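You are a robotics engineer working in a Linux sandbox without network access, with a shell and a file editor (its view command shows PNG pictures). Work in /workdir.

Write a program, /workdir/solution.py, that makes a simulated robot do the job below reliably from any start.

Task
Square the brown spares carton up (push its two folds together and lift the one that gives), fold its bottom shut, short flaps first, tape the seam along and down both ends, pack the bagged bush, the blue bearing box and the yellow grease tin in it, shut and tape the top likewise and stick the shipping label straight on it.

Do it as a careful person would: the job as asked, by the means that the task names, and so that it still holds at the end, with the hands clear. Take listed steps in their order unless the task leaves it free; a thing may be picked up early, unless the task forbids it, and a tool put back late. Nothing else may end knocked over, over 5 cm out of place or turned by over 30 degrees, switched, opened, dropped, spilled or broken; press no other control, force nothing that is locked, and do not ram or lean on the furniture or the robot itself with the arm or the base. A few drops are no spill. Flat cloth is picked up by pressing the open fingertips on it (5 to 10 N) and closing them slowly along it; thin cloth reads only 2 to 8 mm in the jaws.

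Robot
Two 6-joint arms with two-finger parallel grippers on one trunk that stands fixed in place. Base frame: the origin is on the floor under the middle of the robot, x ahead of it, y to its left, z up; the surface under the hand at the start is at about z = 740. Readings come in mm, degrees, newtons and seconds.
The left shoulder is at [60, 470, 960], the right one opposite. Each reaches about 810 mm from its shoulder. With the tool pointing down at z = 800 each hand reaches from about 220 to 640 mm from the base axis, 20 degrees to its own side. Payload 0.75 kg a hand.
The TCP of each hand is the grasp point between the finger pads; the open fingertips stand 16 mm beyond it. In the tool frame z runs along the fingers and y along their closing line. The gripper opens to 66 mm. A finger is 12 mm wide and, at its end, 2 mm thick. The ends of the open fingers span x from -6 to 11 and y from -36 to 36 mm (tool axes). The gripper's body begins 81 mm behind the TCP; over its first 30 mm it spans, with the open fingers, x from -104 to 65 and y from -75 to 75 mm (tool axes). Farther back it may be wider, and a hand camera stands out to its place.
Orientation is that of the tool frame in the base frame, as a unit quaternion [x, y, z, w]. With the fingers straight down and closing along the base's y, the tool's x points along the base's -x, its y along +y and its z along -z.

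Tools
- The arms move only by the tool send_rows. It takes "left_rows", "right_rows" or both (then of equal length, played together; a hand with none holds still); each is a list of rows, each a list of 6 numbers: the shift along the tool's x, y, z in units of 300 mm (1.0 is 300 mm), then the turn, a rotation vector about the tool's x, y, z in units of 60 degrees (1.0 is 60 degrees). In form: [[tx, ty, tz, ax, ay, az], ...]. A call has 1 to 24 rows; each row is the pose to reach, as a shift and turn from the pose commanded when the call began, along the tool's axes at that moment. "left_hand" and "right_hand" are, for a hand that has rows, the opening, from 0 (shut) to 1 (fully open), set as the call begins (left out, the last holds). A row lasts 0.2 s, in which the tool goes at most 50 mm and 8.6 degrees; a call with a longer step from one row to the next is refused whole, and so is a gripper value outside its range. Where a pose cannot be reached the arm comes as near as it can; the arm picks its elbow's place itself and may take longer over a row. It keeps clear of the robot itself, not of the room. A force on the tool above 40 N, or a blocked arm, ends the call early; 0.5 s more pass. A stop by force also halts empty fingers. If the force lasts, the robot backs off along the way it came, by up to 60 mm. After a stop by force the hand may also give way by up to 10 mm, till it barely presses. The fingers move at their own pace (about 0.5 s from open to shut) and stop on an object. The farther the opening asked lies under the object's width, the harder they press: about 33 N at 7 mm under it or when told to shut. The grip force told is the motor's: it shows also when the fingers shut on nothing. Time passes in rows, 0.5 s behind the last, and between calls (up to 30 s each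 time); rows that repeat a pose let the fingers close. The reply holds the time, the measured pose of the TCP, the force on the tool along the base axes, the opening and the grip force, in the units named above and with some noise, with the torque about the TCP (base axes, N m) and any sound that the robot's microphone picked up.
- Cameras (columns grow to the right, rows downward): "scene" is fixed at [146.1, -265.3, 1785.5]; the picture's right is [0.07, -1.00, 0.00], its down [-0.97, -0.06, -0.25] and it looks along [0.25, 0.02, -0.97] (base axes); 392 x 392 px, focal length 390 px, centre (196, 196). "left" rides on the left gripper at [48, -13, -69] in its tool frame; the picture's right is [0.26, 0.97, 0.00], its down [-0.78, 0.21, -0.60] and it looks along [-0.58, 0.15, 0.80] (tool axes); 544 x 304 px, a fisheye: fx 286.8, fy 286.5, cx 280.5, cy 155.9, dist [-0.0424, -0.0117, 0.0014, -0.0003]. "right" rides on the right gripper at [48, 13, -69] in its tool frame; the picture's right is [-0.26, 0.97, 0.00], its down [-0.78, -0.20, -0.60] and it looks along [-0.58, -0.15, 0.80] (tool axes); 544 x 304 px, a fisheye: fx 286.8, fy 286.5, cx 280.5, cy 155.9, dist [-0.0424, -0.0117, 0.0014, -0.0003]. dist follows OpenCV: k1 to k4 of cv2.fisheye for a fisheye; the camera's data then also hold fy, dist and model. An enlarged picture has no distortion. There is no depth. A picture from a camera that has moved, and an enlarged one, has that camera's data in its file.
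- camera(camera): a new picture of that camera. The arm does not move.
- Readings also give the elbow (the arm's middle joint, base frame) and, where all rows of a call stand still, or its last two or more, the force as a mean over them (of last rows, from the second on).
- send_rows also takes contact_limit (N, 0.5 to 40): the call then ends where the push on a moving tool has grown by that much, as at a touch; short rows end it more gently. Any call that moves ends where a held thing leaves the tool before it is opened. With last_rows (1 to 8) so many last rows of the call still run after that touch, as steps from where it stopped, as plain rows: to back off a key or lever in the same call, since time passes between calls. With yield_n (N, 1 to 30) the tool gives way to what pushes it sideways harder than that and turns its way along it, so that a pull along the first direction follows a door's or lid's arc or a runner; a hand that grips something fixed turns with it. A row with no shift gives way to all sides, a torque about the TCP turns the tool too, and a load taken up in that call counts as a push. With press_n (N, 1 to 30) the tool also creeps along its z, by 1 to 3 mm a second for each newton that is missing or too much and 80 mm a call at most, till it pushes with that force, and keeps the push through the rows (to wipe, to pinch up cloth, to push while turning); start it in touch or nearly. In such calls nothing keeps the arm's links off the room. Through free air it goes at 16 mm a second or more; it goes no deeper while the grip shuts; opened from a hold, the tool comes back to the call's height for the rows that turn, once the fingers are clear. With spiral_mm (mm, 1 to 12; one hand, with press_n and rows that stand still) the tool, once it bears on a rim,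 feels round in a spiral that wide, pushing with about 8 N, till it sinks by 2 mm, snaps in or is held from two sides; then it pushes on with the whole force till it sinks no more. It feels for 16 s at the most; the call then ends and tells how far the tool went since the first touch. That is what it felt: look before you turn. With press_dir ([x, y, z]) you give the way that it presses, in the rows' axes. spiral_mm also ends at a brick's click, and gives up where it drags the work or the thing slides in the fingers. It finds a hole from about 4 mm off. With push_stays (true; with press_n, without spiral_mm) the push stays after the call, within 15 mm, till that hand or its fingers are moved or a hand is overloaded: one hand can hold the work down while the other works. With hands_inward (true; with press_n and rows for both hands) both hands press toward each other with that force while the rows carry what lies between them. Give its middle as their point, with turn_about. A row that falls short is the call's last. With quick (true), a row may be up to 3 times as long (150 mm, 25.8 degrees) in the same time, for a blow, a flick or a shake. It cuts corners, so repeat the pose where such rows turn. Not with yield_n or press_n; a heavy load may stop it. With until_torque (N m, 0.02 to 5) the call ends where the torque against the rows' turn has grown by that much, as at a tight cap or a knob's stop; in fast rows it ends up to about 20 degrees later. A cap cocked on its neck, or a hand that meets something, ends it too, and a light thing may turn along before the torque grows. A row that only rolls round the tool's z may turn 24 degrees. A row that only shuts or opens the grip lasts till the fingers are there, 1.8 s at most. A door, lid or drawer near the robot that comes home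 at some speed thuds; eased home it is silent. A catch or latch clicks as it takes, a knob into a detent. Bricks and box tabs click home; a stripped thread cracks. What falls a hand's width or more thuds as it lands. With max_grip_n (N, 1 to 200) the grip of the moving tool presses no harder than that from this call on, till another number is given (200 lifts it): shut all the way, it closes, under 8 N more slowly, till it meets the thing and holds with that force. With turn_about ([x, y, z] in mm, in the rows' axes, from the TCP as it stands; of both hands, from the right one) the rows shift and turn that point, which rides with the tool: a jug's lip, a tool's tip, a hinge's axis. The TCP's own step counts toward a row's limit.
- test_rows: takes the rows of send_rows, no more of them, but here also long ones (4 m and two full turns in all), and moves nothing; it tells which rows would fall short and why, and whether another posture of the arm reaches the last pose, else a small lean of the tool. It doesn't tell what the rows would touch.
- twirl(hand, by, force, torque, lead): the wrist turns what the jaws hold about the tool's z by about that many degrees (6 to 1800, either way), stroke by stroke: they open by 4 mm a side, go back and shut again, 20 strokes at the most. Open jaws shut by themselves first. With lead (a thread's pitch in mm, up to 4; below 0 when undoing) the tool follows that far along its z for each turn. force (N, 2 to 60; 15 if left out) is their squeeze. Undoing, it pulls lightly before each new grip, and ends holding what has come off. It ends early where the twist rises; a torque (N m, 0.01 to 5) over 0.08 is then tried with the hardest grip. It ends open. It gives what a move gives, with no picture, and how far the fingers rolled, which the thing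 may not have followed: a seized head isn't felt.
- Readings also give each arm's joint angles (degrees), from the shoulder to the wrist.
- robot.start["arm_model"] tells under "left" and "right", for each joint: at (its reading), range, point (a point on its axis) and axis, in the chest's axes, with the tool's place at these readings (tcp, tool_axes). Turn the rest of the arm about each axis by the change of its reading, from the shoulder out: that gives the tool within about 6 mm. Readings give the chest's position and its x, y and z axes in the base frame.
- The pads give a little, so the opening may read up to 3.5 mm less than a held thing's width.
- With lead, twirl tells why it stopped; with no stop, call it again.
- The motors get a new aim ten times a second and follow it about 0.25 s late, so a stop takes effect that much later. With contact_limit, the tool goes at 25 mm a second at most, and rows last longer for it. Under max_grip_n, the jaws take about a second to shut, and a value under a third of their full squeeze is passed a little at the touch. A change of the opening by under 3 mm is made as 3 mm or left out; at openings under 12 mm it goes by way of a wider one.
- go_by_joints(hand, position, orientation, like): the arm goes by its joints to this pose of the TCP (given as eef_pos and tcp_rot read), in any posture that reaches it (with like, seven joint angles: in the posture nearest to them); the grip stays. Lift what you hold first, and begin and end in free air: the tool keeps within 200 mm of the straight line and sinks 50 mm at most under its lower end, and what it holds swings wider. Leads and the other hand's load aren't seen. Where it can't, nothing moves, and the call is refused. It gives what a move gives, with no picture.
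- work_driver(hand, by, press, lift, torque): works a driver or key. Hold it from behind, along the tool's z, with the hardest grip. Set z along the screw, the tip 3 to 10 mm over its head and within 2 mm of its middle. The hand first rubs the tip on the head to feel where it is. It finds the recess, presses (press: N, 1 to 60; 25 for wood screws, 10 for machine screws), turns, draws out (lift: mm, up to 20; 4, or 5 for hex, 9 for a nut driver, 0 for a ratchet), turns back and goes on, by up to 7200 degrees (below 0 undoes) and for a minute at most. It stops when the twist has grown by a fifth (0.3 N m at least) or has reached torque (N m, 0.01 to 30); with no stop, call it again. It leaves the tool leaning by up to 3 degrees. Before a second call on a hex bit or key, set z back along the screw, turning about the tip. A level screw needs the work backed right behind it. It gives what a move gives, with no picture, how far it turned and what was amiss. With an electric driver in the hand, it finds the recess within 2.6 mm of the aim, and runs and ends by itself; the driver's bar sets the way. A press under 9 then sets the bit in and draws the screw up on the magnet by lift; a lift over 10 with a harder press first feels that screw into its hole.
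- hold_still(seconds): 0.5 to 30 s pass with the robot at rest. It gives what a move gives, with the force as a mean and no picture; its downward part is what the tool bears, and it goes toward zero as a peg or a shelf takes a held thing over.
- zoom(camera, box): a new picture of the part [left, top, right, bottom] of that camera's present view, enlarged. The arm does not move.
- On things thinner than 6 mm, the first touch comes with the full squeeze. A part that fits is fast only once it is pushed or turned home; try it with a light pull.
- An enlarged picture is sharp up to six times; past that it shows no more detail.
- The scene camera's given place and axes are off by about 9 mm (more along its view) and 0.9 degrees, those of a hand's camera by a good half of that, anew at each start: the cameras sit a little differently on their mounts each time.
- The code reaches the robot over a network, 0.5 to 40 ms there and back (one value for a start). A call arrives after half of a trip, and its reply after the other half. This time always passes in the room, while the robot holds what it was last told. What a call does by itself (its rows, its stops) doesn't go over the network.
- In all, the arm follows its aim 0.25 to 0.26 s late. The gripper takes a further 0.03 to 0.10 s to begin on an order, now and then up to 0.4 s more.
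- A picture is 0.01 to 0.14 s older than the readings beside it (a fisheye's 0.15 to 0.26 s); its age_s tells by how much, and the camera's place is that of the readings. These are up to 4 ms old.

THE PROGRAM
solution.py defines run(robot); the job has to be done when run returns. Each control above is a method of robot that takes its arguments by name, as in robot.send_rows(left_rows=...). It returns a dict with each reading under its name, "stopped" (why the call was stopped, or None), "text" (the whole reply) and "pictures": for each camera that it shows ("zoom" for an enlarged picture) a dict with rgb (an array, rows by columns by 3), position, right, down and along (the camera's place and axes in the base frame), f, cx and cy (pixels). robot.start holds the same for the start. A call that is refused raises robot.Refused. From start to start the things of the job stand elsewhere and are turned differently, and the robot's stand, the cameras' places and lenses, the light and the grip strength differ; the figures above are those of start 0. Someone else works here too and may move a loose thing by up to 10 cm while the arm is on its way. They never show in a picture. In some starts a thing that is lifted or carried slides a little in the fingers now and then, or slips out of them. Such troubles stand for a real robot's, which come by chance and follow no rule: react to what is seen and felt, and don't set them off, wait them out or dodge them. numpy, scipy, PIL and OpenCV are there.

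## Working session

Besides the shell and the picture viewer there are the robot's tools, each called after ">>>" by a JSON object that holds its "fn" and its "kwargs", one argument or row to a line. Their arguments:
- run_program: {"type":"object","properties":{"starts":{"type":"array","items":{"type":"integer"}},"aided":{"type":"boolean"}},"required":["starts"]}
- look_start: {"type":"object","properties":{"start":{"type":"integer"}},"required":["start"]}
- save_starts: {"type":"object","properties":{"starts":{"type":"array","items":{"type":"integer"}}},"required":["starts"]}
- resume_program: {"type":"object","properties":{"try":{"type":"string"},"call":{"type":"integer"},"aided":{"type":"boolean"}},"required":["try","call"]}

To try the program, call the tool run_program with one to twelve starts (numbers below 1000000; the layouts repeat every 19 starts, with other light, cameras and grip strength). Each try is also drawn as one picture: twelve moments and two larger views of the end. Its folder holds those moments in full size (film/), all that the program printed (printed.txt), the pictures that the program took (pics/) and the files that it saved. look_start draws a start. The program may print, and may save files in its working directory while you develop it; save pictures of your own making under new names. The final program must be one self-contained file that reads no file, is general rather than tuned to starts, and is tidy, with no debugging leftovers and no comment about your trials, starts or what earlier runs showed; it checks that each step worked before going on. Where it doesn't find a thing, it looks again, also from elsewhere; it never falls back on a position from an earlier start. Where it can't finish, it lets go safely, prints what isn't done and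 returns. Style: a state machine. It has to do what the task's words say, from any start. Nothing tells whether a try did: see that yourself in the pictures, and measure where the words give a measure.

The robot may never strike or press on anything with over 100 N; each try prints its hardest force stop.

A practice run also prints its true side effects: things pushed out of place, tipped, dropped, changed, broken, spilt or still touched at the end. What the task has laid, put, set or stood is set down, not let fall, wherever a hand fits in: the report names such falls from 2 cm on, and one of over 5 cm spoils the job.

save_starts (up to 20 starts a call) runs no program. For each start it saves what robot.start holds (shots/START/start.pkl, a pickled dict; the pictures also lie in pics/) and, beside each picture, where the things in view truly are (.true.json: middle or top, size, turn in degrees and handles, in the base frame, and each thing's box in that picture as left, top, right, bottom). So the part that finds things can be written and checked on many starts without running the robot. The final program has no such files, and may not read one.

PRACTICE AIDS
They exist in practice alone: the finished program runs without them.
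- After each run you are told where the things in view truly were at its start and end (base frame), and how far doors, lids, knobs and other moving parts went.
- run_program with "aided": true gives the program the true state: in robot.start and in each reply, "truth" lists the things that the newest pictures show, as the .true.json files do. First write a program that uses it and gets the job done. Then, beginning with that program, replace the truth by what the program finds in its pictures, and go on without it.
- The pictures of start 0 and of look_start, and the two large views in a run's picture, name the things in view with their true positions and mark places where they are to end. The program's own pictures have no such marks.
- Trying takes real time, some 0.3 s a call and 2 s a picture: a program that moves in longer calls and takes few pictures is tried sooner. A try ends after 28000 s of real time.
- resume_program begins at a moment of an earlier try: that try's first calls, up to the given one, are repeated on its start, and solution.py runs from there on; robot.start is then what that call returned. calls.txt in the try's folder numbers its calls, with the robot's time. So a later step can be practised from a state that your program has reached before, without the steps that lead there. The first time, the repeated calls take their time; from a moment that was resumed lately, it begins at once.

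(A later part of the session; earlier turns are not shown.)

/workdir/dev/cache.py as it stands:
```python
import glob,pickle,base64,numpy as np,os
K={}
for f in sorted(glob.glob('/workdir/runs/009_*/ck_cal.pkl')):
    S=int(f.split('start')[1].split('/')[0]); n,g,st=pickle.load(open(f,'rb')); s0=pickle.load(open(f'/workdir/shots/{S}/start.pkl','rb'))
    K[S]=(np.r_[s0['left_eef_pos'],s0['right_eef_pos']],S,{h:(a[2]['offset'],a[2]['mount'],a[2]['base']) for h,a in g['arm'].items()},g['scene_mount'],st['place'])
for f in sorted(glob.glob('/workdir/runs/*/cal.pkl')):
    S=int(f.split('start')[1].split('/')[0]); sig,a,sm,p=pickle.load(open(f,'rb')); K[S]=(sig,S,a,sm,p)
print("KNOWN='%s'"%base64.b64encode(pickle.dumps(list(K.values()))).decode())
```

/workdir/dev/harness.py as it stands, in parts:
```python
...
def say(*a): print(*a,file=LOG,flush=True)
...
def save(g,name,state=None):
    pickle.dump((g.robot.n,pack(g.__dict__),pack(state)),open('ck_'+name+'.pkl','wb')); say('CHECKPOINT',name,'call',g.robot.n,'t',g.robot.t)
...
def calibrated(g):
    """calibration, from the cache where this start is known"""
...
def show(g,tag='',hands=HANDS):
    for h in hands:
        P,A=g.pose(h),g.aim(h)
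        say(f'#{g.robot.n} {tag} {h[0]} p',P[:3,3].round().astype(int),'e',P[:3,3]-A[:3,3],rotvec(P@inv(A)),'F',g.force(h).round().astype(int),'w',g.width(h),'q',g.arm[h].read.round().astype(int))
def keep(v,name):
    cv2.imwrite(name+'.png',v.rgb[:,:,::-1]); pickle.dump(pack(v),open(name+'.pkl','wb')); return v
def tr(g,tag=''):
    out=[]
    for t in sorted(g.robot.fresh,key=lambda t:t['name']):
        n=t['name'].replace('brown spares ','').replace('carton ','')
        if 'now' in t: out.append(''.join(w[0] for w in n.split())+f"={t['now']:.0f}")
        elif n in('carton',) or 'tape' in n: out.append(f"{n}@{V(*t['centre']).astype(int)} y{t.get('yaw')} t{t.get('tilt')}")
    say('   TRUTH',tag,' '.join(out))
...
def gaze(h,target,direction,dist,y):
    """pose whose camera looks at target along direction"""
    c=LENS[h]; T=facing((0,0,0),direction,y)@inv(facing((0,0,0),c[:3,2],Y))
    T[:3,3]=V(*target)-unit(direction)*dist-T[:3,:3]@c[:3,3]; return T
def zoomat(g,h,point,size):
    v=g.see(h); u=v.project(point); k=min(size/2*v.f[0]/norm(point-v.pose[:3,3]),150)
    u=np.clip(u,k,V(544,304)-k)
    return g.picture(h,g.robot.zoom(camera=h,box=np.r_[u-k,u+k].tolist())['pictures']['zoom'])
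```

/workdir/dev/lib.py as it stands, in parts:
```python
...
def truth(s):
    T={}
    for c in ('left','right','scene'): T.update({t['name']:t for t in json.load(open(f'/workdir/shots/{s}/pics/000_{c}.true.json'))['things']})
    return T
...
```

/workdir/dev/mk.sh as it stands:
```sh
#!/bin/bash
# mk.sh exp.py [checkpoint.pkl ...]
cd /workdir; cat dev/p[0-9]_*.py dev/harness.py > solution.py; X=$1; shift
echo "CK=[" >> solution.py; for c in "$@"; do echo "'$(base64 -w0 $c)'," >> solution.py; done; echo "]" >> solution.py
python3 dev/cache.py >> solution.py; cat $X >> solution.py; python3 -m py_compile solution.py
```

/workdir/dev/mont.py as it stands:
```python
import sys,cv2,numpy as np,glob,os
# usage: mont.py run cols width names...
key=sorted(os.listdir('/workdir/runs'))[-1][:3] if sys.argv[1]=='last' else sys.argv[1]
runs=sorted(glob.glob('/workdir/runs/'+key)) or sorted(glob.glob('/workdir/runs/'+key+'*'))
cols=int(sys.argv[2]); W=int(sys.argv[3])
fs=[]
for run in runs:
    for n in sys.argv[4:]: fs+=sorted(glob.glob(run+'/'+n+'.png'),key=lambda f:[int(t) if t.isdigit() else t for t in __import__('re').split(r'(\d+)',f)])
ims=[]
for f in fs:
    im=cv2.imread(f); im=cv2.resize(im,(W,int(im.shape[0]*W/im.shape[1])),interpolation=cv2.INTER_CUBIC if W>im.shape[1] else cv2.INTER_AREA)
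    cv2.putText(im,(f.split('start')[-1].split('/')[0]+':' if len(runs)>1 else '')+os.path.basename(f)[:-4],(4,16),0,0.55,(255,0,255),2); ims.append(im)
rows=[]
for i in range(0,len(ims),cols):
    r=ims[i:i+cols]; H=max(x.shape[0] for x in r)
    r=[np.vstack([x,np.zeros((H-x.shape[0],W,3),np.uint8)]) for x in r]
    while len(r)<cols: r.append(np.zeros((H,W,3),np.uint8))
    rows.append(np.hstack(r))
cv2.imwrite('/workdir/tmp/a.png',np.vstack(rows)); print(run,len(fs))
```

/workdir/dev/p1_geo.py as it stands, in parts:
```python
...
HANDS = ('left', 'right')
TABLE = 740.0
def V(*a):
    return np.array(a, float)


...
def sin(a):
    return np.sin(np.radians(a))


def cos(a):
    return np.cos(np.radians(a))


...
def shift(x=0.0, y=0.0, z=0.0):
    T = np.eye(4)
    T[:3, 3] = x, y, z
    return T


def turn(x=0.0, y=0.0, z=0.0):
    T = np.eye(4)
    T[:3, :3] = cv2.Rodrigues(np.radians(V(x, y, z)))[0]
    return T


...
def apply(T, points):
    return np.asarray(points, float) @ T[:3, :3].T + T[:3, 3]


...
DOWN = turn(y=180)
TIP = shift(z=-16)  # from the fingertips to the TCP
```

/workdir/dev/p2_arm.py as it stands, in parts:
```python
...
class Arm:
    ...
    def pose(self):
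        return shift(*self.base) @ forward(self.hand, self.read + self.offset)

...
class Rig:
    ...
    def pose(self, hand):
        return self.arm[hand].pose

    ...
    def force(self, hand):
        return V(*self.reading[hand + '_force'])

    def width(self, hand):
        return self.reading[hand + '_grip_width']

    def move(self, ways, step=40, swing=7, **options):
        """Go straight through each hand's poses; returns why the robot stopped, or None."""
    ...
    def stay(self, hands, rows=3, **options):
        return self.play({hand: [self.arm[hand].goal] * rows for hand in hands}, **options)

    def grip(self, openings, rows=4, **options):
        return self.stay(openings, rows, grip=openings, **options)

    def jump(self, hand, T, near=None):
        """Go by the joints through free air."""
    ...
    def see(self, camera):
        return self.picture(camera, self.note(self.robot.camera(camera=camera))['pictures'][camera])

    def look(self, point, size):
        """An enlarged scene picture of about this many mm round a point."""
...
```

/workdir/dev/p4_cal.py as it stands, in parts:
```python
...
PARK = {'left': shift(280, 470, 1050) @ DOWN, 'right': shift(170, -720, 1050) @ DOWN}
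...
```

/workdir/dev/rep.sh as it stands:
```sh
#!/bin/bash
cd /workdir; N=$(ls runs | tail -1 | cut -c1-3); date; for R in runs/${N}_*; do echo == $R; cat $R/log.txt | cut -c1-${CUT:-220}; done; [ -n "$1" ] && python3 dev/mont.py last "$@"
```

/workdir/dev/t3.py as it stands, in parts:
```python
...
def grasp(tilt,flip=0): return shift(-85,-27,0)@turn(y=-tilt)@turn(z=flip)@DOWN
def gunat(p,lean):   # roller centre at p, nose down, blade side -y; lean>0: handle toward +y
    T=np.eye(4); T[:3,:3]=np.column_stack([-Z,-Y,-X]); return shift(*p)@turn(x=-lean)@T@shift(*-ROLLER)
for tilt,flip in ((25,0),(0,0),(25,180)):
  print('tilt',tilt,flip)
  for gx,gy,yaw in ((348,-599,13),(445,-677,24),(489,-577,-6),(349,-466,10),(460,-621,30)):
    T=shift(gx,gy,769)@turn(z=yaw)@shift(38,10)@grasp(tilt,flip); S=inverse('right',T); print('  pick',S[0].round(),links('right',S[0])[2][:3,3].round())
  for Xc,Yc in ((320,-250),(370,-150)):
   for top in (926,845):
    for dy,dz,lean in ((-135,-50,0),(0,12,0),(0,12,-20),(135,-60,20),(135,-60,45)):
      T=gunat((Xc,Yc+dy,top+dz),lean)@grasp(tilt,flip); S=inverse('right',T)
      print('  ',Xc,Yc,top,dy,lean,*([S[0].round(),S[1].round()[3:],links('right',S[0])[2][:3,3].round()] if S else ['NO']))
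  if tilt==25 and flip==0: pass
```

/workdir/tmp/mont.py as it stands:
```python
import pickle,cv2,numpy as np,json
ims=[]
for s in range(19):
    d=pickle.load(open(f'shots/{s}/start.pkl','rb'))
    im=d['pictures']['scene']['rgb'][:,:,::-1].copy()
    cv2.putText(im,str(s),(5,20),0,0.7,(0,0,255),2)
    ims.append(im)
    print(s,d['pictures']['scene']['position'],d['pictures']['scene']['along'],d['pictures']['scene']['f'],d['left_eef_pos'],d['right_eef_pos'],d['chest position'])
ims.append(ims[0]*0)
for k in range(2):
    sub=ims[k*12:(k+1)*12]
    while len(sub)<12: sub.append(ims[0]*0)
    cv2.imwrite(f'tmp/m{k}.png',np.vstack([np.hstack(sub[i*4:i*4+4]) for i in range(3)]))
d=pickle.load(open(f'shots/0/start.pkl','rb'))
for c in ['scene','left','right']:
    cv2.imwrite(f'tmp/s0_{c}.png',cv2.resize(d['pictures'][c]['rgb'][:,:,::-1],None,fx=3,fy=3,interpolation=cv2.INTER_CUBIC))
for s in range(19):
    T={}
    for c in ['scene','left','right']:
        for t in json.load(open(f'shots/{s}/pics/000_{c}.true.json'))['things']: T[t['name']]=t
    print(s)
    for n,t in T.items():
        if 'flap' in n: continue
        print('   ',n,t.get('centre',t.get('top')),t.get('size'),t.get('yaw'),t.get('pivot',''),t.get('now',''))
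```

View /workdir/tmp/a.png

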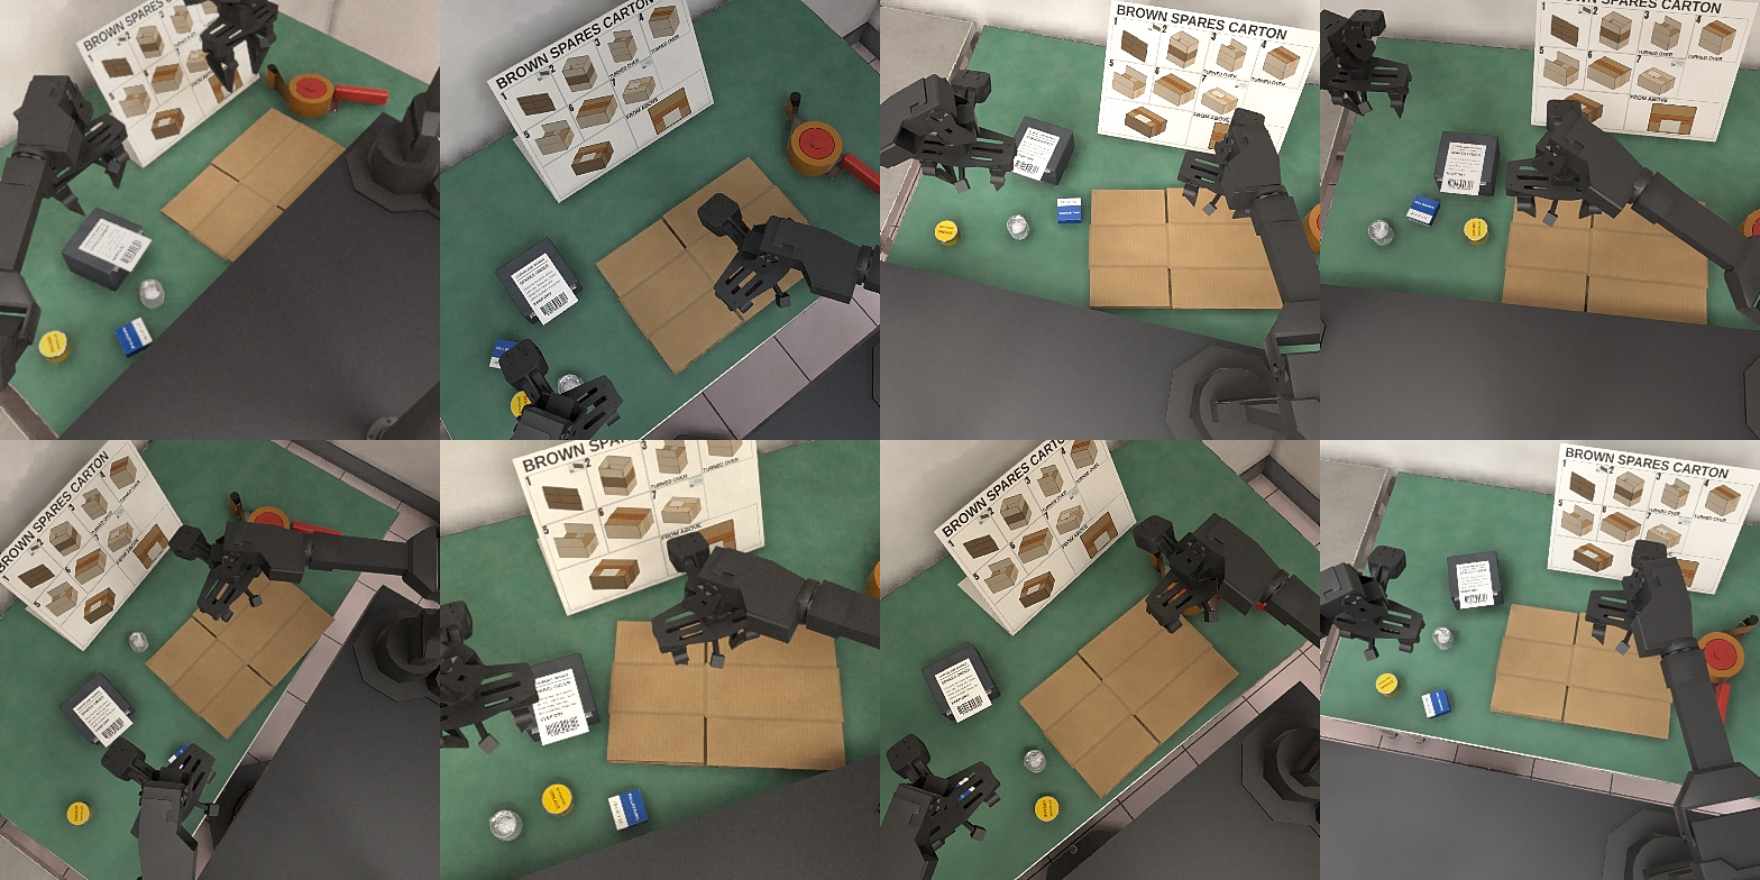

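View /workdir/runs/012_start13/film.png

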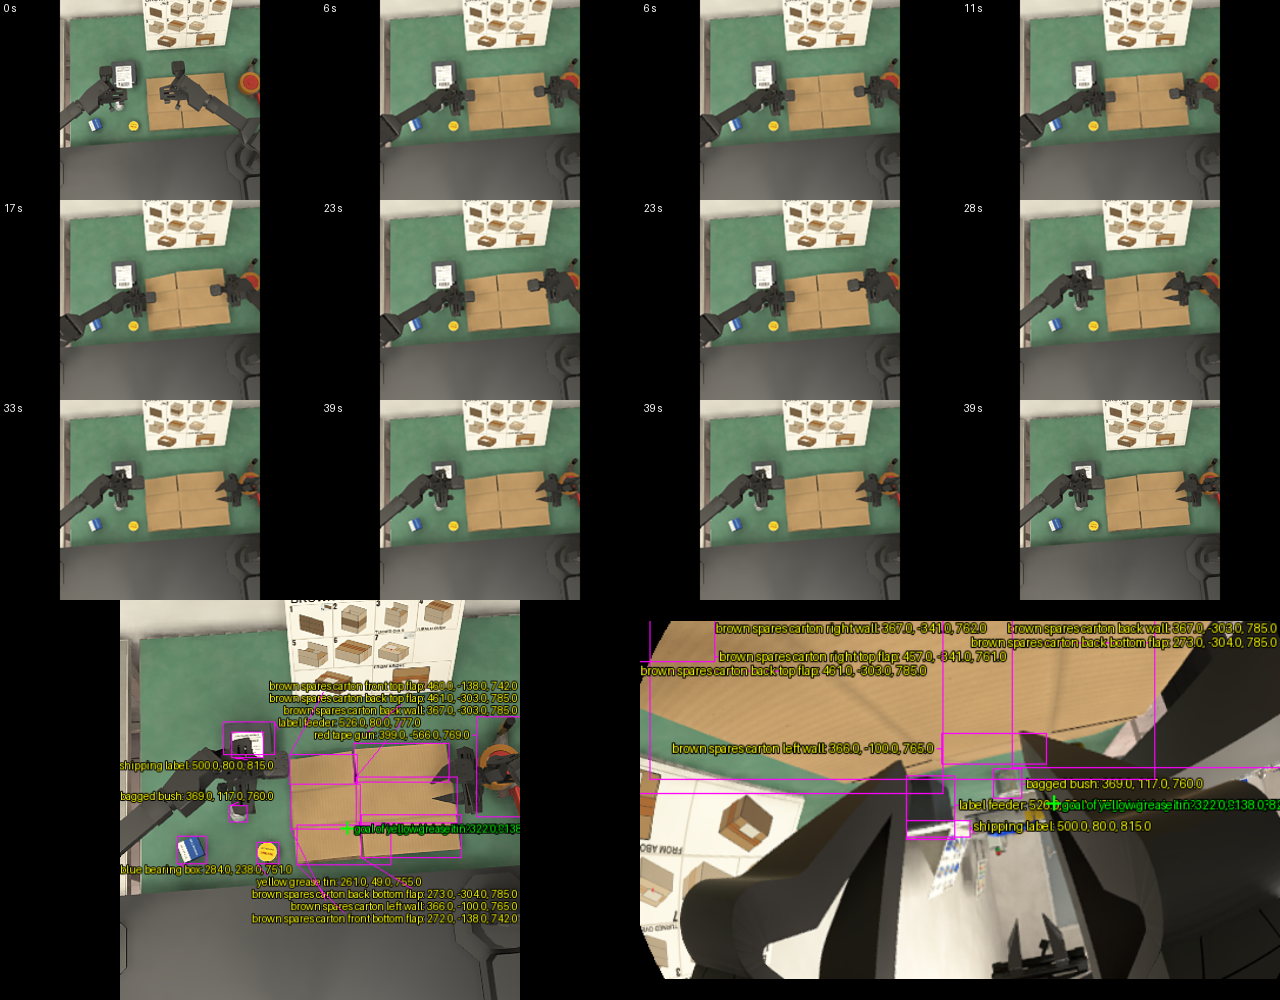

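```bash
cd /workdir && cat > dev/e4.py <<'E'
def phi(g,F,name=None):
    v=g.look(F[:3,3]+V(0,-40,60),560); t={t['name']:t for t in g.robot.fresh}
    if name: keep(v,name)
    l=t.get('brown spares carton left wall'); b=t.get('brown spares carton back wall')
    return (l and (l['now'],l['centre']), b and (b['now'],b['centre']))
def square(g,F):
    def L(y,z,a): return F@shift(0,y,z)@turn(x=-a)@turn(z=-90)@DOWN@shift(x=2)@TIP
    def R(y,z,a): return F@shift(0,y,z)@turn(x=a)@DOWN@shift(x=-3,y=30)@TIP   # outer fingertip
    def corner(h): return apply(inv(F)@g.pose(h),V(-2,0,16) if h=='left' else V(3,-30,16))
    def st(tag,*a): say('  ',tag,corner('left'),corner('right'),g.force('left').round(),g.force('right').round(),g.width('right'),*a)
    g.jump('left',L(140,150,20)); g.jump('right',R(-310,150,15))
    g.move({'left':L(130,30,22),'right':R(-302,30,15)},grip={'left':36,'right':60})
    yA=120; aL=23; aR=17
    g.move({'left':L(yA+5,10*sin(aL)+10,aL),'right':R(yA-424,10,aR)})
    g.move({'left':L(yA+5,10*sin(aL)-2,aL),'right':R(yA-424,2,aR)},step=4); zl=corner('left')[2]; zr=2; st('down')
    g.move({'left':L(yA+5,zl-1,aL),'right':R(yA-399,zr,aR)},step=4,push={'left':V(0,0,-6)}); st('contact')
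    yA=corner('left')[1]; yC=corner('right')[1]
    g.move({'left':[L(yA,zl-1,aL)]*4,'right':R(yC,zr,aR)},push={'left':V(0,-8,-6),'right':V(0,8,0)})
    g.move({'left':L(yA,zl-1,aL),'right':R(yC+3,zr+60,aR)},step=6); st('lifted',phi(g,F,'a0'))
    for Fq in (12,15,18,21,24,27):
        g.stay(HANDS,2,push={'left':V(0,-Fq,-6),'right':V(0,Fq,-Fq*0.15)}); st(Fq)
        if corner('left')[1]-corner('right')[1]<yA-yC-11: break
    yB=yC+170
    def arc(p,d=0):
        a=np.interp(p,[25,60,110,150],[17,30,30,17]); h=60*sin(a)
        z=170*sin(p)+7.4-h
        edge=-170*cos(p)-3.7*sin(p)+(h-3.7)*sin(a)/cos(a)
        wall=-(z-3.7)*cos(p)/sin(p)-3.7/sin(p)
        return R(yB-d+min(edge,wall),z,a)
    g.move({'left':[L(yA,zl-1,aL)]*2,'right':arc(27)},push={'left':V(0,-5,-6),'right':V(0,5,-1)}); st('27',phi(g,F,'a27'))
    g.move({'left':L(yA,zl+2,aL),'right':[arc(p) for p in np.linspace(27,45,4)[1:]]},step=15,push={'left':V(0,-2,0),'right':V(0,2,0)}); st(45,phi(g,F,'a45'))
    d=100
    g.move({'left':L(yA-d,zl+4,33),'right':arc(45,d)},step=12); st('shifted',phi(g,F,'a46'))
    g.move({'left':L(yA-d,zl+4,33),'right':[arc(p,d) for p in np.linspace(45,80,6)[1:]]},step=15,push={'left':V(0,-3,0),'right':V(0,3,0)}); st(80,phi(g,F,'a80'))
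    g.stay(HANDS,push={'right':V(0,4,-8)})
    g.move({'left':[L(yA-d+40,60,33),L(yA+100,250,10)]},push={'left':V(0,0,0)},step=20); st('alone',phi(g,F,'a81'))
    save(g,'alone',dict(F=F,yB=yB,d=d))
    p0=80
    for p1,back in ((110,60),(130,70),(150,80)):
        g.move({'right':[arc(p,d) for p in np.linspace(p0,100,4)]},step=15,push={'right':V(0,3,-6)})
        g.move({'right':[arc(p,d) for p in np.linspace(100,p1,7)[1:]]},step=15,push={'right':V(0,2,-3)}); st(p1,phi(g,F,f'b{p1}'))
        g.move({'right':[arc(p,d) for p in np.linspace(p1,80,8)[1:]]},step=15,push={'right':V(0,2,-3)}); st('back',phi(g,F,f'b{p1+1}'))
        if p1>120:
            g.move({'right':[shift(0,-25,15)@arc(80,d)]},step=15,push={'right':V(0,0,0)}); st('rel',phi(g,F,f'b{p1+2}'))
            g.move({'right':[arc(80,d)]},step=10)
def guntruth(g):
    t=g.robot.truth['red tape gun']; return shift(*t['centre'])@turn(z=t['yaw'])@shift(38,10)
def gun(g,F):
    for h in HANDS: g.jump(h,PARK[h])
    g.look(V(449,-566,780),380); G=guntruth(g); tilt=25
    H=shift(-88,-27,-3)@turn(y=-tilt)@DOWN
    g.jump('right',G@H@shift(z=-120)); g.move({'right':G@H@shift(z=-40)},grip={'right':50}); g.move({'right':G@H},step=10); show(g,'at',['right'])
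    keep(g.see('right'),'h0'); g.grip({'right':0},6); show(g,'shut',['right']); keep(g.see('right'),'h1'); tr(g)
    g.move({'right':shift(z=40)@G@H},step=8); g.move({'right':shift(z=200)@G@H},step=20);show(g,'lift',['right']); keep(g.see('right'),'h2'); tr(g)
    keep(g.look(G[:3,3]+V(0,0,200),380),'h3'); tr(g)
    T=np.eye(4); T[:3,:3]=np.column_stack([-Z,-Y,-X])
    W=shift(420,-330,900)@T@shift(-104,60)
    g.move({'right':W@H},step=25,swing=5); show(g,'work',['right']); keep(g.see('right'),'h4'); tr(g)
    g.jump('left',gaze('left',(420,-330,930),(0.3,-0.9,-0.1),330,X*-1)); keep(g.see('left'),'h5'); tr(g); say(g.robot.truth['red tape gun'])
    save(g,'held',dict(F=F,G=G,H=H))
def main(g,st):
    x,y,yaw=calibrated(g); F=shift(x,y,TABLE)@turn(z=yaw)
    (gun if g.S==7 else square)(g,F)
E
dev/mk.sh dev/e4.py
```

```text
(no output)
```

>>> {"fn": "run_program", "kwargs": {
  "starts": [13,7],
  "aided": true
}}

```text
start 13: the program ran to its end; ended at 53 s after 42 calls; force stops 1, the hardest at 40 N; side effects: none; picture: runs/013_start13/film.png
truly, at the start (base frame, mm): brown spares carton middle [370.0, -145.0, 742.0], turned -90.0 degrees; bagged bush middle [369.0, 117.0, 760.0], turned 138.0 degrees; brown spares carton inside top [325.0, -145.0, 828.0], turned -90.0 degrees; blue bearing box middle [284.0, 238.0, 751.0], turned -159.0 degrees; yellow grease tin middle [261.0, 49.0, 755.0], turned -103.0 degrees; shipping label middle [500.0, 80.0, 815.0], turned -90.0 degrees; label feeder middle [526.0, 80.0, 777.0], turned -90.0 degrees; brown spares carton left bottom flap middle [280.0, -110.0, 749.0], turned to 0.0 degrees (shut 90.0, open 0.0); brown spares carton left wall middle [370.0, -110.0, 749.0], turned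 to 2.0 degrees (shut 90.0, open 0.0); brown spares carton front bottom flap middle [276.0, -145.0, 742.0], turned to 0.0 degrees (shut 90.0, open 0.0); brown spares carton left top flap middle [460.0, -110.0, 749.0], turned to 0.0 degrees (shut 90.0, open 0.0); brown spares carton back bottom flap middle [276.0, -315.0, 752.0], turned to 0.0 degrees (shut 90.0, open 0.0); brown spares carton back wall middle [370.0, -315.0, 752.0], turned to 178.0 degrees (shut 90.0, open 0.0); brown spares carton front top flap middle [464.0, -145.0, 742.0], turned to 0.0 degrees (shut 90.0, open 0.0); brown spares carton back top flap middle [464.0, -315.0, 752.0], turned to 0.0 degrees (shut 90.0, open 0.0)
truly, at the end (base frame, mm): brown spares carton middle [377.0, -104.0, 742.0], turned -91.0 degrees; bagged bush middle [369.0, 117.0, 760.0], turned 138.0 degrees; brown spares carton inside top [332.0, -104.0, 829.0], turned -91.0 degrees; blue bearing box middle [284.0, 238.0, 751.0], turned -159.0 degrees; yellow grease tin middle [261.0, 49.0, 755.0], turned -103.0 degrees; shipping label middle [500.0, 80.0, 815.0], turned -90.0 degrees; brown spares carton back wall middle [375.0, -274.0, 752.0], turned to 178.0 degrees (shut 90.0, open 0.0); brown spares carton right bottom flap middle [285.0, -308.0, 745.0], turned to -0.1 degrees (shut 90.0, open 0.0); brown spares carton back bottom flap middle [281.0, -273.0, 751.0], turned to 0.5 degrees (shut 90.0, open 0.0); brown spares carton back top flap middle [469.0, -275.0, 751.0], turned to 0.5 degrees (shut 90.0, open 0.0); red tape gun middle [399.0, -566.0, 769.0], turned 10.0 degrees; label feeder middle [526.0, 80.0, 777.0], turned -90.0 degrees; brown spares carton left wall middle [377.0, -69.0, 749.0], turned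 to 2.0 degrees (shut 90.0, open 0.0); brown spares carton left bottom flap middle [287.0, -68.0, 749.0], turned to 0.2 degrees (shut 90.0, open 0.0); brown spares carton left top flap middle [467.0, -70.0, 749.0], turned to 0.2 degrees (shut 90.0, open 0.0); brown spares carton front bottom flap middle [283.0, -103.0, 742.0], turned to -0.0 degrees (shut 90.0, open 0.0)
truly, parts that move: brown spares carton left bottom flap turns from 90 (shut) to 0 (open) degrees: 0 at the start, 0 to 0.2 on the way, 0.2 at the end; brown spares carton left wall turns from 90 (shut) to 0 (open) degrees: 2 at the start, 2 to 2 on the way, 2 at the end; brown spares carton front bottom flap turns from 90 (shut) to 0 (open) degrees: 0 at the start, 0 to 0 on the way, -0 at the end; brown spares carton left top flap turns from 90 (shut) to 0 (open) degrees: 0 at the start, 0 to 0.2 on the way, 0.2 at the end; brown spares carton back bottom flap turns from 90 (shut) to 0 (open) degrees: 0 at the start, 0 to 0.5 on the way, 0.5 at the end; brown spares carton back wall turns from 90 (shut) to 0 (open) degrees: 178 at the start, 178 to 178 on the way, 178 at the end; brown spares carton front top flap turns from 90 (shut) to 0 (open) degrees: 0 at the start, -0.1 to 0 on the way, -0.1 at the end; brown spares carton back top flap turns from 90 (shut) to 0 (open) degrees: 0 at the start, 0 to 0.5 on the way, 0.5 at the end

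start 7: the program ran to its end; ended at 24 s after 17 calls; force stops 0; side effects: spares gun is still touched; picture: runs/013_start7/film.png
truly, at the start (base frame, mm): brown spares carton middle [420.0, -145.0, 742.0], turned -90.0 degrees; bagged bush middle [479.0, 24.0, 760.0], turned 2.0 degrees; brown spares carton inside top [375.0, -145.0, 828.0], turned -90.0 degrees; blue bearing box middle [333.0, 129.0, 751.0], turned 61.0 degrees; yellow grease tin middle [444.0, 146.0, 755.0], turned 51.0 degrees; shipping label middle [550.0, 80.0, 815.0], turned -90.0 degrees; brown spares carton back bottom flap middle [326.0, -315.0, 752.0], turned to 0.0 degrees (shut 90.0, open 0.0); brown spares carton front bottom flap middle [326.0, -145.0, 742.0], turned to 0.0 degrees (shut 90.0, open 0.0); brown spares carton back wall middle [420.0, -315.0, 752.0], turned to 178.0 degrees (shut 90.0, open 0.0); brown spares carton left bottom flap middle [330.0, -110.0, 749.0], turned to 0.0 degrees (shut 90.0, open 0.0); brown spares carton left wall middle [420.0, -110.0, 749.0], turned to 2.0 degrees (shut 90.0, open 0.0); brown spares carton back top flap middle [514.0, -315.0, 752.0], turned to 0.0 degrees (shut 90.0, open 0.0); brown spares carton front top flap middle [514.0, -145.0, 742.0], turned to 0.0 degrees (shut 90.0, open 0.0); brown spares carton left top flap middle [510.0, -110.0, 749.0], turned to 0.0 degrees (shut 90.0, open 0.0); label feeder middle [576.0, 80.0, 777.0], turned -90.0 degrees; red tape gun middle [449.0, -566.0, 769.0], turned 10.0 degrees
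truly, at the end (base frame, mm): brown spares carton middle [420.0, -145.0, 742.0], turned -90.0 degrees; bagged bush middle [479.0, 24.0, 760.0], turned 2.0 degrees; brown spares carton inside top [375.0, -145.0, 828.0], turned -90.0 degrees; blue bearing box middle [333.0, 129.0, 751.0], turned 61.0 degrees; yellow grease tin middle [444.0, 146.0, 755.0], turned 51.0 degrees; shipping label middle [550.0, 80.0, 815.0], turned -90.0 degrees; red tape gun middle [430.0, -378.0, 1040.0], turned 4.0 degrees; green tote tag middle [320.0, 655.0, 783.0], turned -90.0 degrees; brown spares carton back wall middle [420.0, -315.0, 752.0], turned to 178.0 degrees (shut 90.0, open 0.0); brown spares carton back top flap middle [514.0, -315.0, 752.0], turned to 0.0 degrees (shut 90.0, open 0.0); brown spares carton back bottom flap middle [326.0, -315.0, 752.0], turned to 0.0 degrees (shut 90.0, open 0.0); cross divider middle [485.0, 618.0, 768.0], turned 0.0 degrees; cross divider middle [485.0, 666.0, 768.0], turned 0.0 degrees; divider stand middle [433.0, 690.0, 753.0], turned -90.0 degrees; brown spares carton front top flap middle [514.0, -145.0, 742.0], turned to 0.0 degrees (shut 90.0, open 0.0); brown spares carton front bottom flap middle [326.0, -145.0, 742.0], turned to 0.0 degrees (shut 90.0, open 0.0)
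truly, parts that move: brown spares carton back bottom flap turns from 90 (shut) to 0 (open) degrees: 0 at the start, 0 to 0 on the way, 0 at the end; brown spares carton front bottom flap turns from 90 (shut) to 0 (open) degrees: 0 at the start, 0 to 0 on the way, 0 at the end; brown spares carton back wall turns from 90 (shut) to 0 (open) degrees: 178 at the start, 178 to 178 on the way, 178 at the end; brown spares carton left bottom flap turns from 90 (shut) to 0 (open) degrees: 0 at the start, 0 to 0 on the way, 0 at the end; brown spares carton left wall turns from 90 (shut) to 0 (open) degrees: 2 at the start, 2 to 2 on the way, 2 at the end; brown spares carton back top flap turns from 90 (shut) to 0 (open) degrees: 0 at the start, 0 to 0 on the way, 0 at the end; brown spares carton front top flap turns from 90 (shut) to 0 (open) degrees: 0 at the start, 0 to 0 on the way, 0 at the end; brown spares carton left top flap turns from 90 (shut) to 0 (open) degrees: 0 at the start, 0 to 0 on the way, 0 at the end
EXC
```

```bash
cd /workdir && dev/rep.sh 5 330 'a*' 'b*' 'h?'
```

```text
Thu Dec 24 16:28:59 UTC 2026
== runs/013_start13
   down [ -0.5 126.9   4.1] [  -0.7 -303.2    3.1] [-2.  4.  3.] [ 1. -0.  1.] 59.9
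  STOP #6 stopped in row 7 (right hand): the force on the tool passed its limit at 40 N (the readings are from after the stop); the commanded pose is now the measured one
   contact [  0.1 126.9   3.5] [  -0.9 -296.8    1.5] [-2.  4.  5.] [ 1. -0. -0.] 59.9
   lifted [ -8.6 115.9   8.3] [   0.8 -284.8   68.3] [ 1.  0. -1.] [-0. -1. -2.] 60.2 ((2.0, [370.0, -108.0, 762.0]), (178.0, [372.0, -310.0, 796.0]))
   12 [ -9.2 114.1   9.2] [   0.4 -284.5   68.2] [ 3.  0. -0.] [ 1. -3. -2.] 60.5
   27 [ -5.1 118.6   9.1] [   1.3 -277.7   71.1] [1. 2. 2.] [ 1. -5. -1.] 60.8 ((2.0, [374.0, -101.0, 762.0]), (178.0, [374.0, -303.0, 798.0]))
   45 [ -0.2 121.4  16.6] [   3.2 -247.4  106.2] [-0.  1.  0.] [ 0. -3. -2.] 60.5 ((2.0, [377.0, -77.0, 769.0]), (178.0, [376.0, -274.0, 823.0]))
   shifted [-0.5 17.7 28.7] [  -0.3 -336.9  104.3] [-2.  4.  1.] [-1.  2.  0.] 59.9 ((2.0, [377.0, -69.0, 749.0]), (178.0, [375.0, -274.0, 752.0]))
   80 [-0.6 15.9 28. ] [   1.1 -253.1  149. ] [0. 1. 1.] [ 1. -0. -2.] 59.9 ((2.0, [377.0, -69.0, 749.0]), (178.0, [375.0, -274.0, 752.0]))
   alone [  2.2 223.9 259. ] [   1.8 -252.8  148.5] [ 1. -1. -1.] [ 0. -0. -0.] 59.9 ((2.0, [377.0, -69.0, 749.0]), (178.0, [375.0, -274.0, 752.0]))
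CHECKPOINT alone call 21 t 27.5
   110 [  2.7 223.9 261.5] [  -0.3 -183.   137.6] [ 1. -1. -1.] [-2. -1.  0.] 59.9 ((2.0, [377.0, -69.0, 749.0]), (178.0, [375.0, -274.0, 752.0]))
   back [  2.4 224.2 262.3] [   0.6 -254.7  147.3] [ 2. -2.  0.] [ 1.  0. -0.] 59.9 ((2.0, [377.0, -69.0, 749.0]), (178.0, [375.0, -274.0, 752.0]))
   130 [  2.6 223.9 262.9] [   0.8 -139.6  114.9] [ 2. -1. -1.] [-2. -1.  1.] 59.9 ((2.0, [377.0, -69.0, 749.0]), (178.0, [375.0, -274.0, 752.0]))
   back [  2.6 224.  263.7] [  -0.2 -253.3  147.1] [ 2. -1. -0.] [ 1.  0. -1.] 59.9 ((2.0, [377.0, -69.0, 749.0]), (178.0, [375.0, -274.0, 752.0]))
   rel [  2.6 224.  263.7] [   1.4 -279.8  164.9] [ 1. -1. -1.] [ 0.  0. -2.] 59.9 ((2.0, [377.0, -69.0, 749.0]), (178.0, [375.0, -274.0, 752.0]))
   150 [  2.5 224.1 265.5] [   1.8 -111.8   75.4] [ 1. -2.  0.] [-1. -1.  0.] 59.9 ((2.0, [377.0, -69.0, 749.0]), (178.0, [375.0, -274.0, 752.0]))
   back [  2.5 224.1 265.5] [  -1.  -254.1  145.5] [ 2. -1. -1.] [ 2. -1. -0.] 59.9 ((2.0, [377.0, -69.0, 749.0]), (178.0, [375.0, -274.0, 752.0]))
   rel [  2.5 224.1 265.5] [   0.5 -282.7  162.6] [ 1. -2. -0.] [ 0.  0. -2.] 59.9 ((2.0, [377.0, -69.0, 749.0]), (178.0, [375.0, -274.0, 752.0]))
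== runs/013_start7
#6 at r p [ 404 -592  766] e [ 1.  -0.9 -0. ] [ 0.   0.1 -0.1] F [-1  0  1] w 50.0 q [ -28   22  133   71   17 -107]
#8 shut r p [ 405 -593  766] e [ 2.2 -1.9 -0.1] [-0.2 -0.  -0.2] F [-2  1  3] w 21.6 q [ -28   22  132   71   16 -107]
   TRUTH  carton@[ 420 -145  742] y-90.0 t0 bbf=0 btf=0 bw=178 rw=2 red tape gun@[ 449 -566  769] y10.0 t0
#11 lift r p [ 400 -591  961] e [-2.6  0.1 -5. ] [-0.2  0.6  0.3] F [ 2  0 -6] w 21.6 q [-28  -8 121  20  49 -51]
   TRUTH  carton@[ 420 -145  742] y-90.0 t0 bbf=0 btf=0 bw=178 rbf=-0 rtf=-0 rw=2 red tape gun@[ 446 -564  952] y10.0 t14
   TRUTH  carton@[ 420 -145  742] y-90.0 t0 bbf=0 btf=0 bw=178 rbf=-0 rtf=-0 rw=2 red tape gun@[ 445 -564  952] y10.0 t14
#15 work r p [ 422 -363 1089] e [-0.8 -0.  -2.6] [ 1.   0.5 -0.5] F [ 1 -1 -6] w 21.6 q [  30  -26  131  -65   31 -105]
   TRUTH  carton@[ 420 -145  742] y-90.0 t0 bbf=0 btf=0 bw=178 fbf=0 ftf=0 red tape gun@[ 430 -378 1040] y4.0 t103
Traceback (most recent call last):
  File "solution.py", line 283, in jump
    reply = self.robot.go_by_joints(hand=hand, position=told[:3, 3].tolist(),
  File "solution.py", line 620, in call
    r=f(**kw); s.t=r.get('t',s.t); s.text=r.get('text')
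Refused: it found no way there; nothing moved

During handling of the above exception, another exception occurred:

Traceback (most recent call last):
  File "solution.py", line 672, in run
    try: main(*begin(robot))
         ~~~~^^^^^^^^^^^^^^^
  File "solution.py", line 747, in main
    (gun if g.S==7 else square)(g,F)
    ~~~~~~~~~~~~~~~~~~~~~~~~~~~^^^^^
  File "solution.py", line 743, in gun
    g.jump('left',gaze('left',(420,-330,930),(0.3,-0.9,-0.1),330,X*-1)); keep(g.see('left'),'h5'); tr(g); say(g.robot.truth['red tape gun'])
    ~~~~~~^^^^^^^^^^^^^^^^^^^^^^^^^^^^^^^^^^^^^^^^^^^^^^^^^^^^^^^^^^^^^
  File "solution.py", line 288, in jump
    raise Trouble(f'the {hand} arm has no free way: {refusal}')
<run_path>.Trouble: the left arm has no free way: it found no way there; nothing moved

/workdir/runs/013_start7 19
```

View /workdir/tmp/a.png

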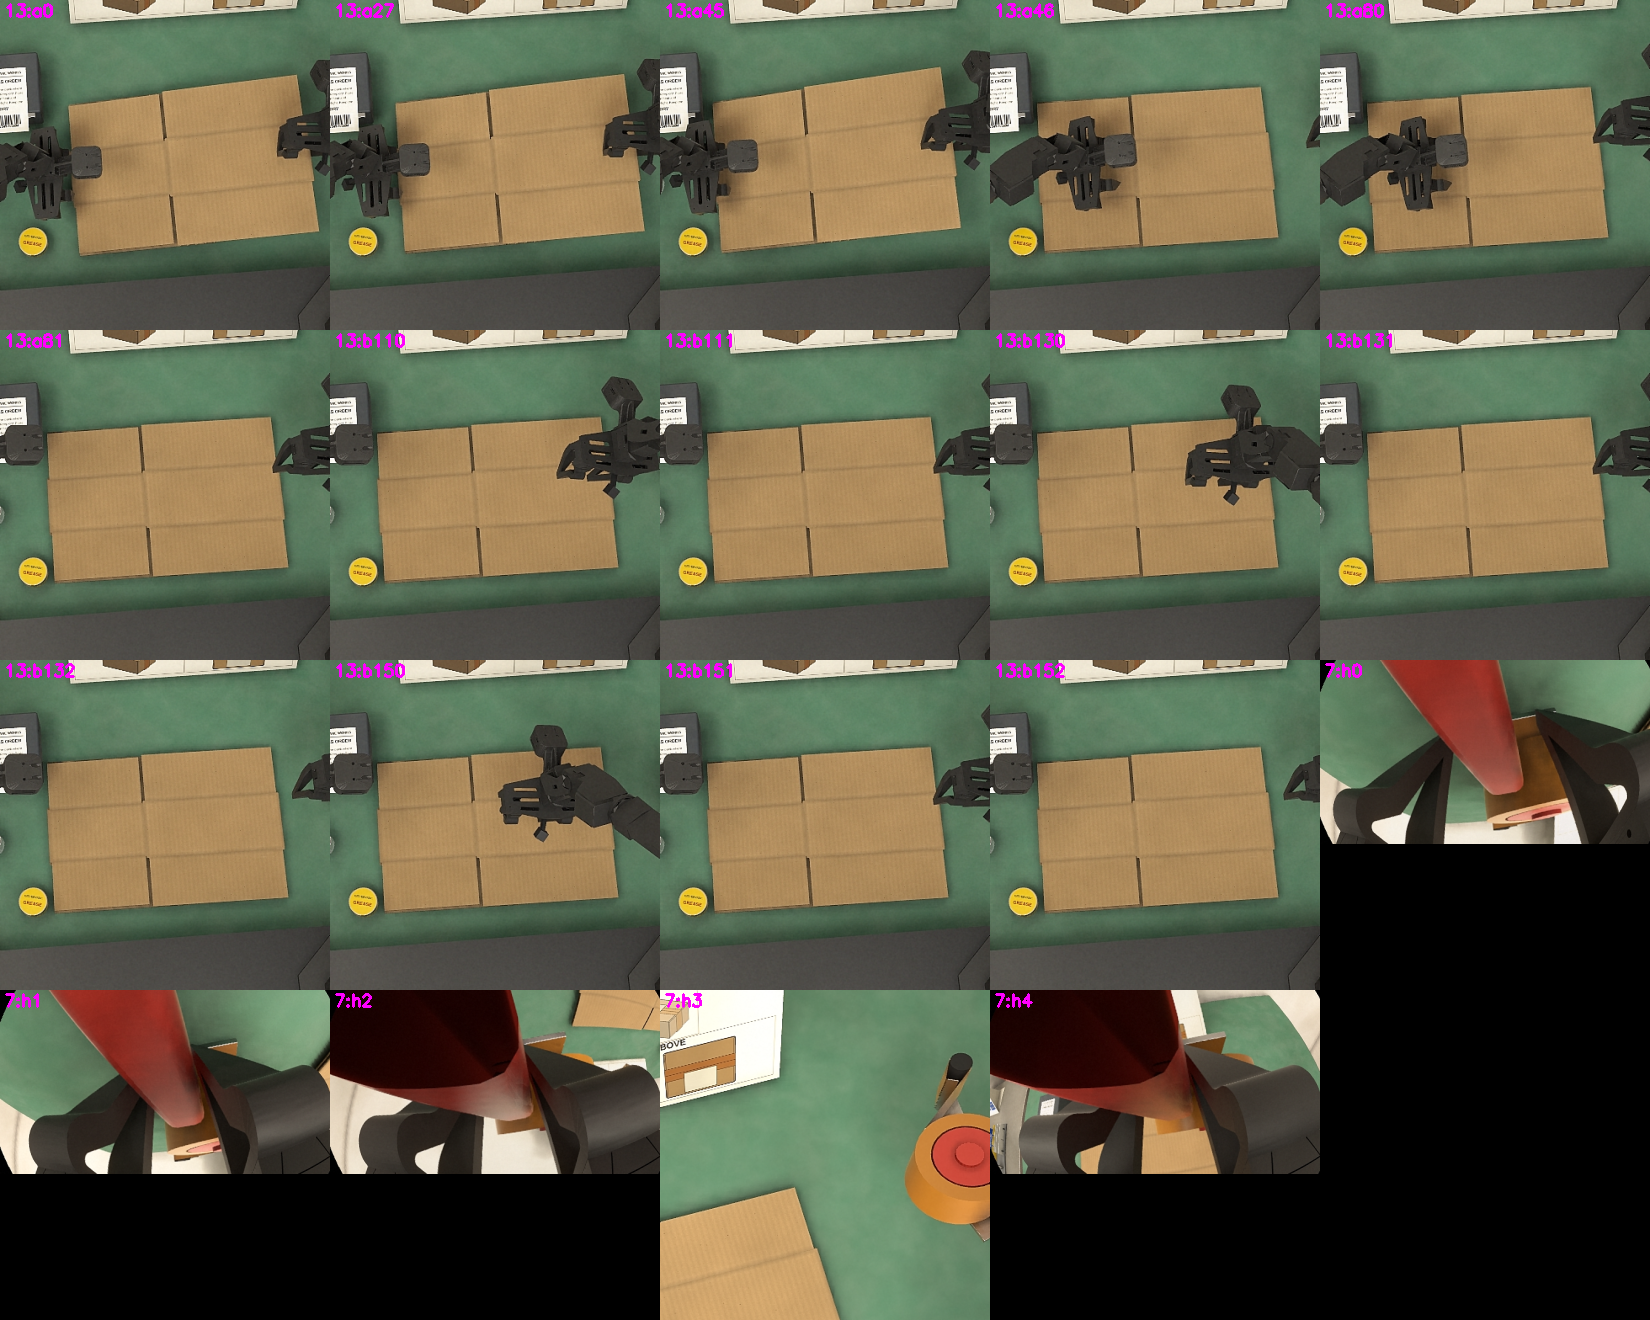

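```bash
cd /workdir && python3 - <<'E'
s=open('dev/e4.py').read()
s=s.replace("R(yA-424,2,aR)},step=4); zl=corner('left')[2]; zr=2;","R(yA-424,5,aR)},step=4); zl=corner('left')[2]; zr=5;")
s=s.replace("aR=17","aR=15").replace("[17,30,30,17]","[15,30,30,17]")
i=s.index("def gun(g,F)"); j=s.index("def main")
s=s[:i]+'''def gunat(p,lean):
    T=np.eye(4); T[:3,:3]=np.column_stack([-Z,-Y,-X]); return shift(*p)@turn(x=-lean)@T@shift(-104,60)
def gun(g,F):
    for h in HANDS: g.jump(h,PARK[h])
    g.look(V(449,-566,780),380); G=guntruth(g); tilt=35
    H=shift(-86,-27,-6)@turn(y=-tilt)@DOWN
    g.jump('right',G@H@shift(z=-120)); g.move({'right':G@H@shift(z=-40)},grip={'right':50}); g.move({'right':G@H},step=10); show(g,'at',['right'])
    g.grip({'right':0},6); show(g,'shut',['right']); tr(g)
    g.move({'right':shift(z=40)@G@H},step=8); g.move({'right':shift(z=200)@G@H},step=20);show(g,'lift',['right']); g.see('right'); tr(g)
    def L(y,z,a): return F@shift(-60,y,z)@turn(x=-a)@turn(z=-90)@DOWN@shift(x=2)@TIP
    g.jump('left',L(90,150,40)); g.move({'left':L(90,22,40)}); g.move({'left':L(90,14,40)},step=4,push={'left':V(0,0,-8)})
    def go(p,lean,step=15,**k):
        g.move({'right':gunat(p,lean)@H},step=step,swing=5,**k); g.stay(['right'],2); 
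        say('#',g.robot.n,p,lean,'roller',apply(g.pose('right')@inv(H),V(104,-60,0)),'F',g.force('right'),'T',g.reading['right_torque'],'w',g.width('right'))
    def pic(n): keep(g.see('left'),'h%d'%n); tr(g)
    go((420,-330,880),0,25); pic(0); say(g.robot.truth['red tape gun'])
    save(g,'held',dict(F=F,G=G,H=H))
    go((420,-330,785),0)
    for z in (775,770,766,762,759): go((420,-330,z),0,4)
    pic(1); go((420,-290,759),0,8); pic(2); go((420,-220,759),0,8); pic(3); go((420,-170,759),0,8); keep(zoomat(g,'left',V(420,-200,780),250),'h4')
    save(g,'laid',dict(F=F,G=G,H=H))
    go((420,-170,800),0,8); keep(zoomat(g,'left',V(420,-200,780),250),'h5')
    go((420,-170,850),0,8); keep(zoomat(g,'left',V(420,-200,800),250),'h6')
    keep(g.look(V(420,-250,780),380),'h7'); tr(g); say(g.robot.text)
'''+s[j:]
open('dev/e4.py','w').write(s)
E
dev/mk.sh dev/e4.py
```

```text
(no output)
```

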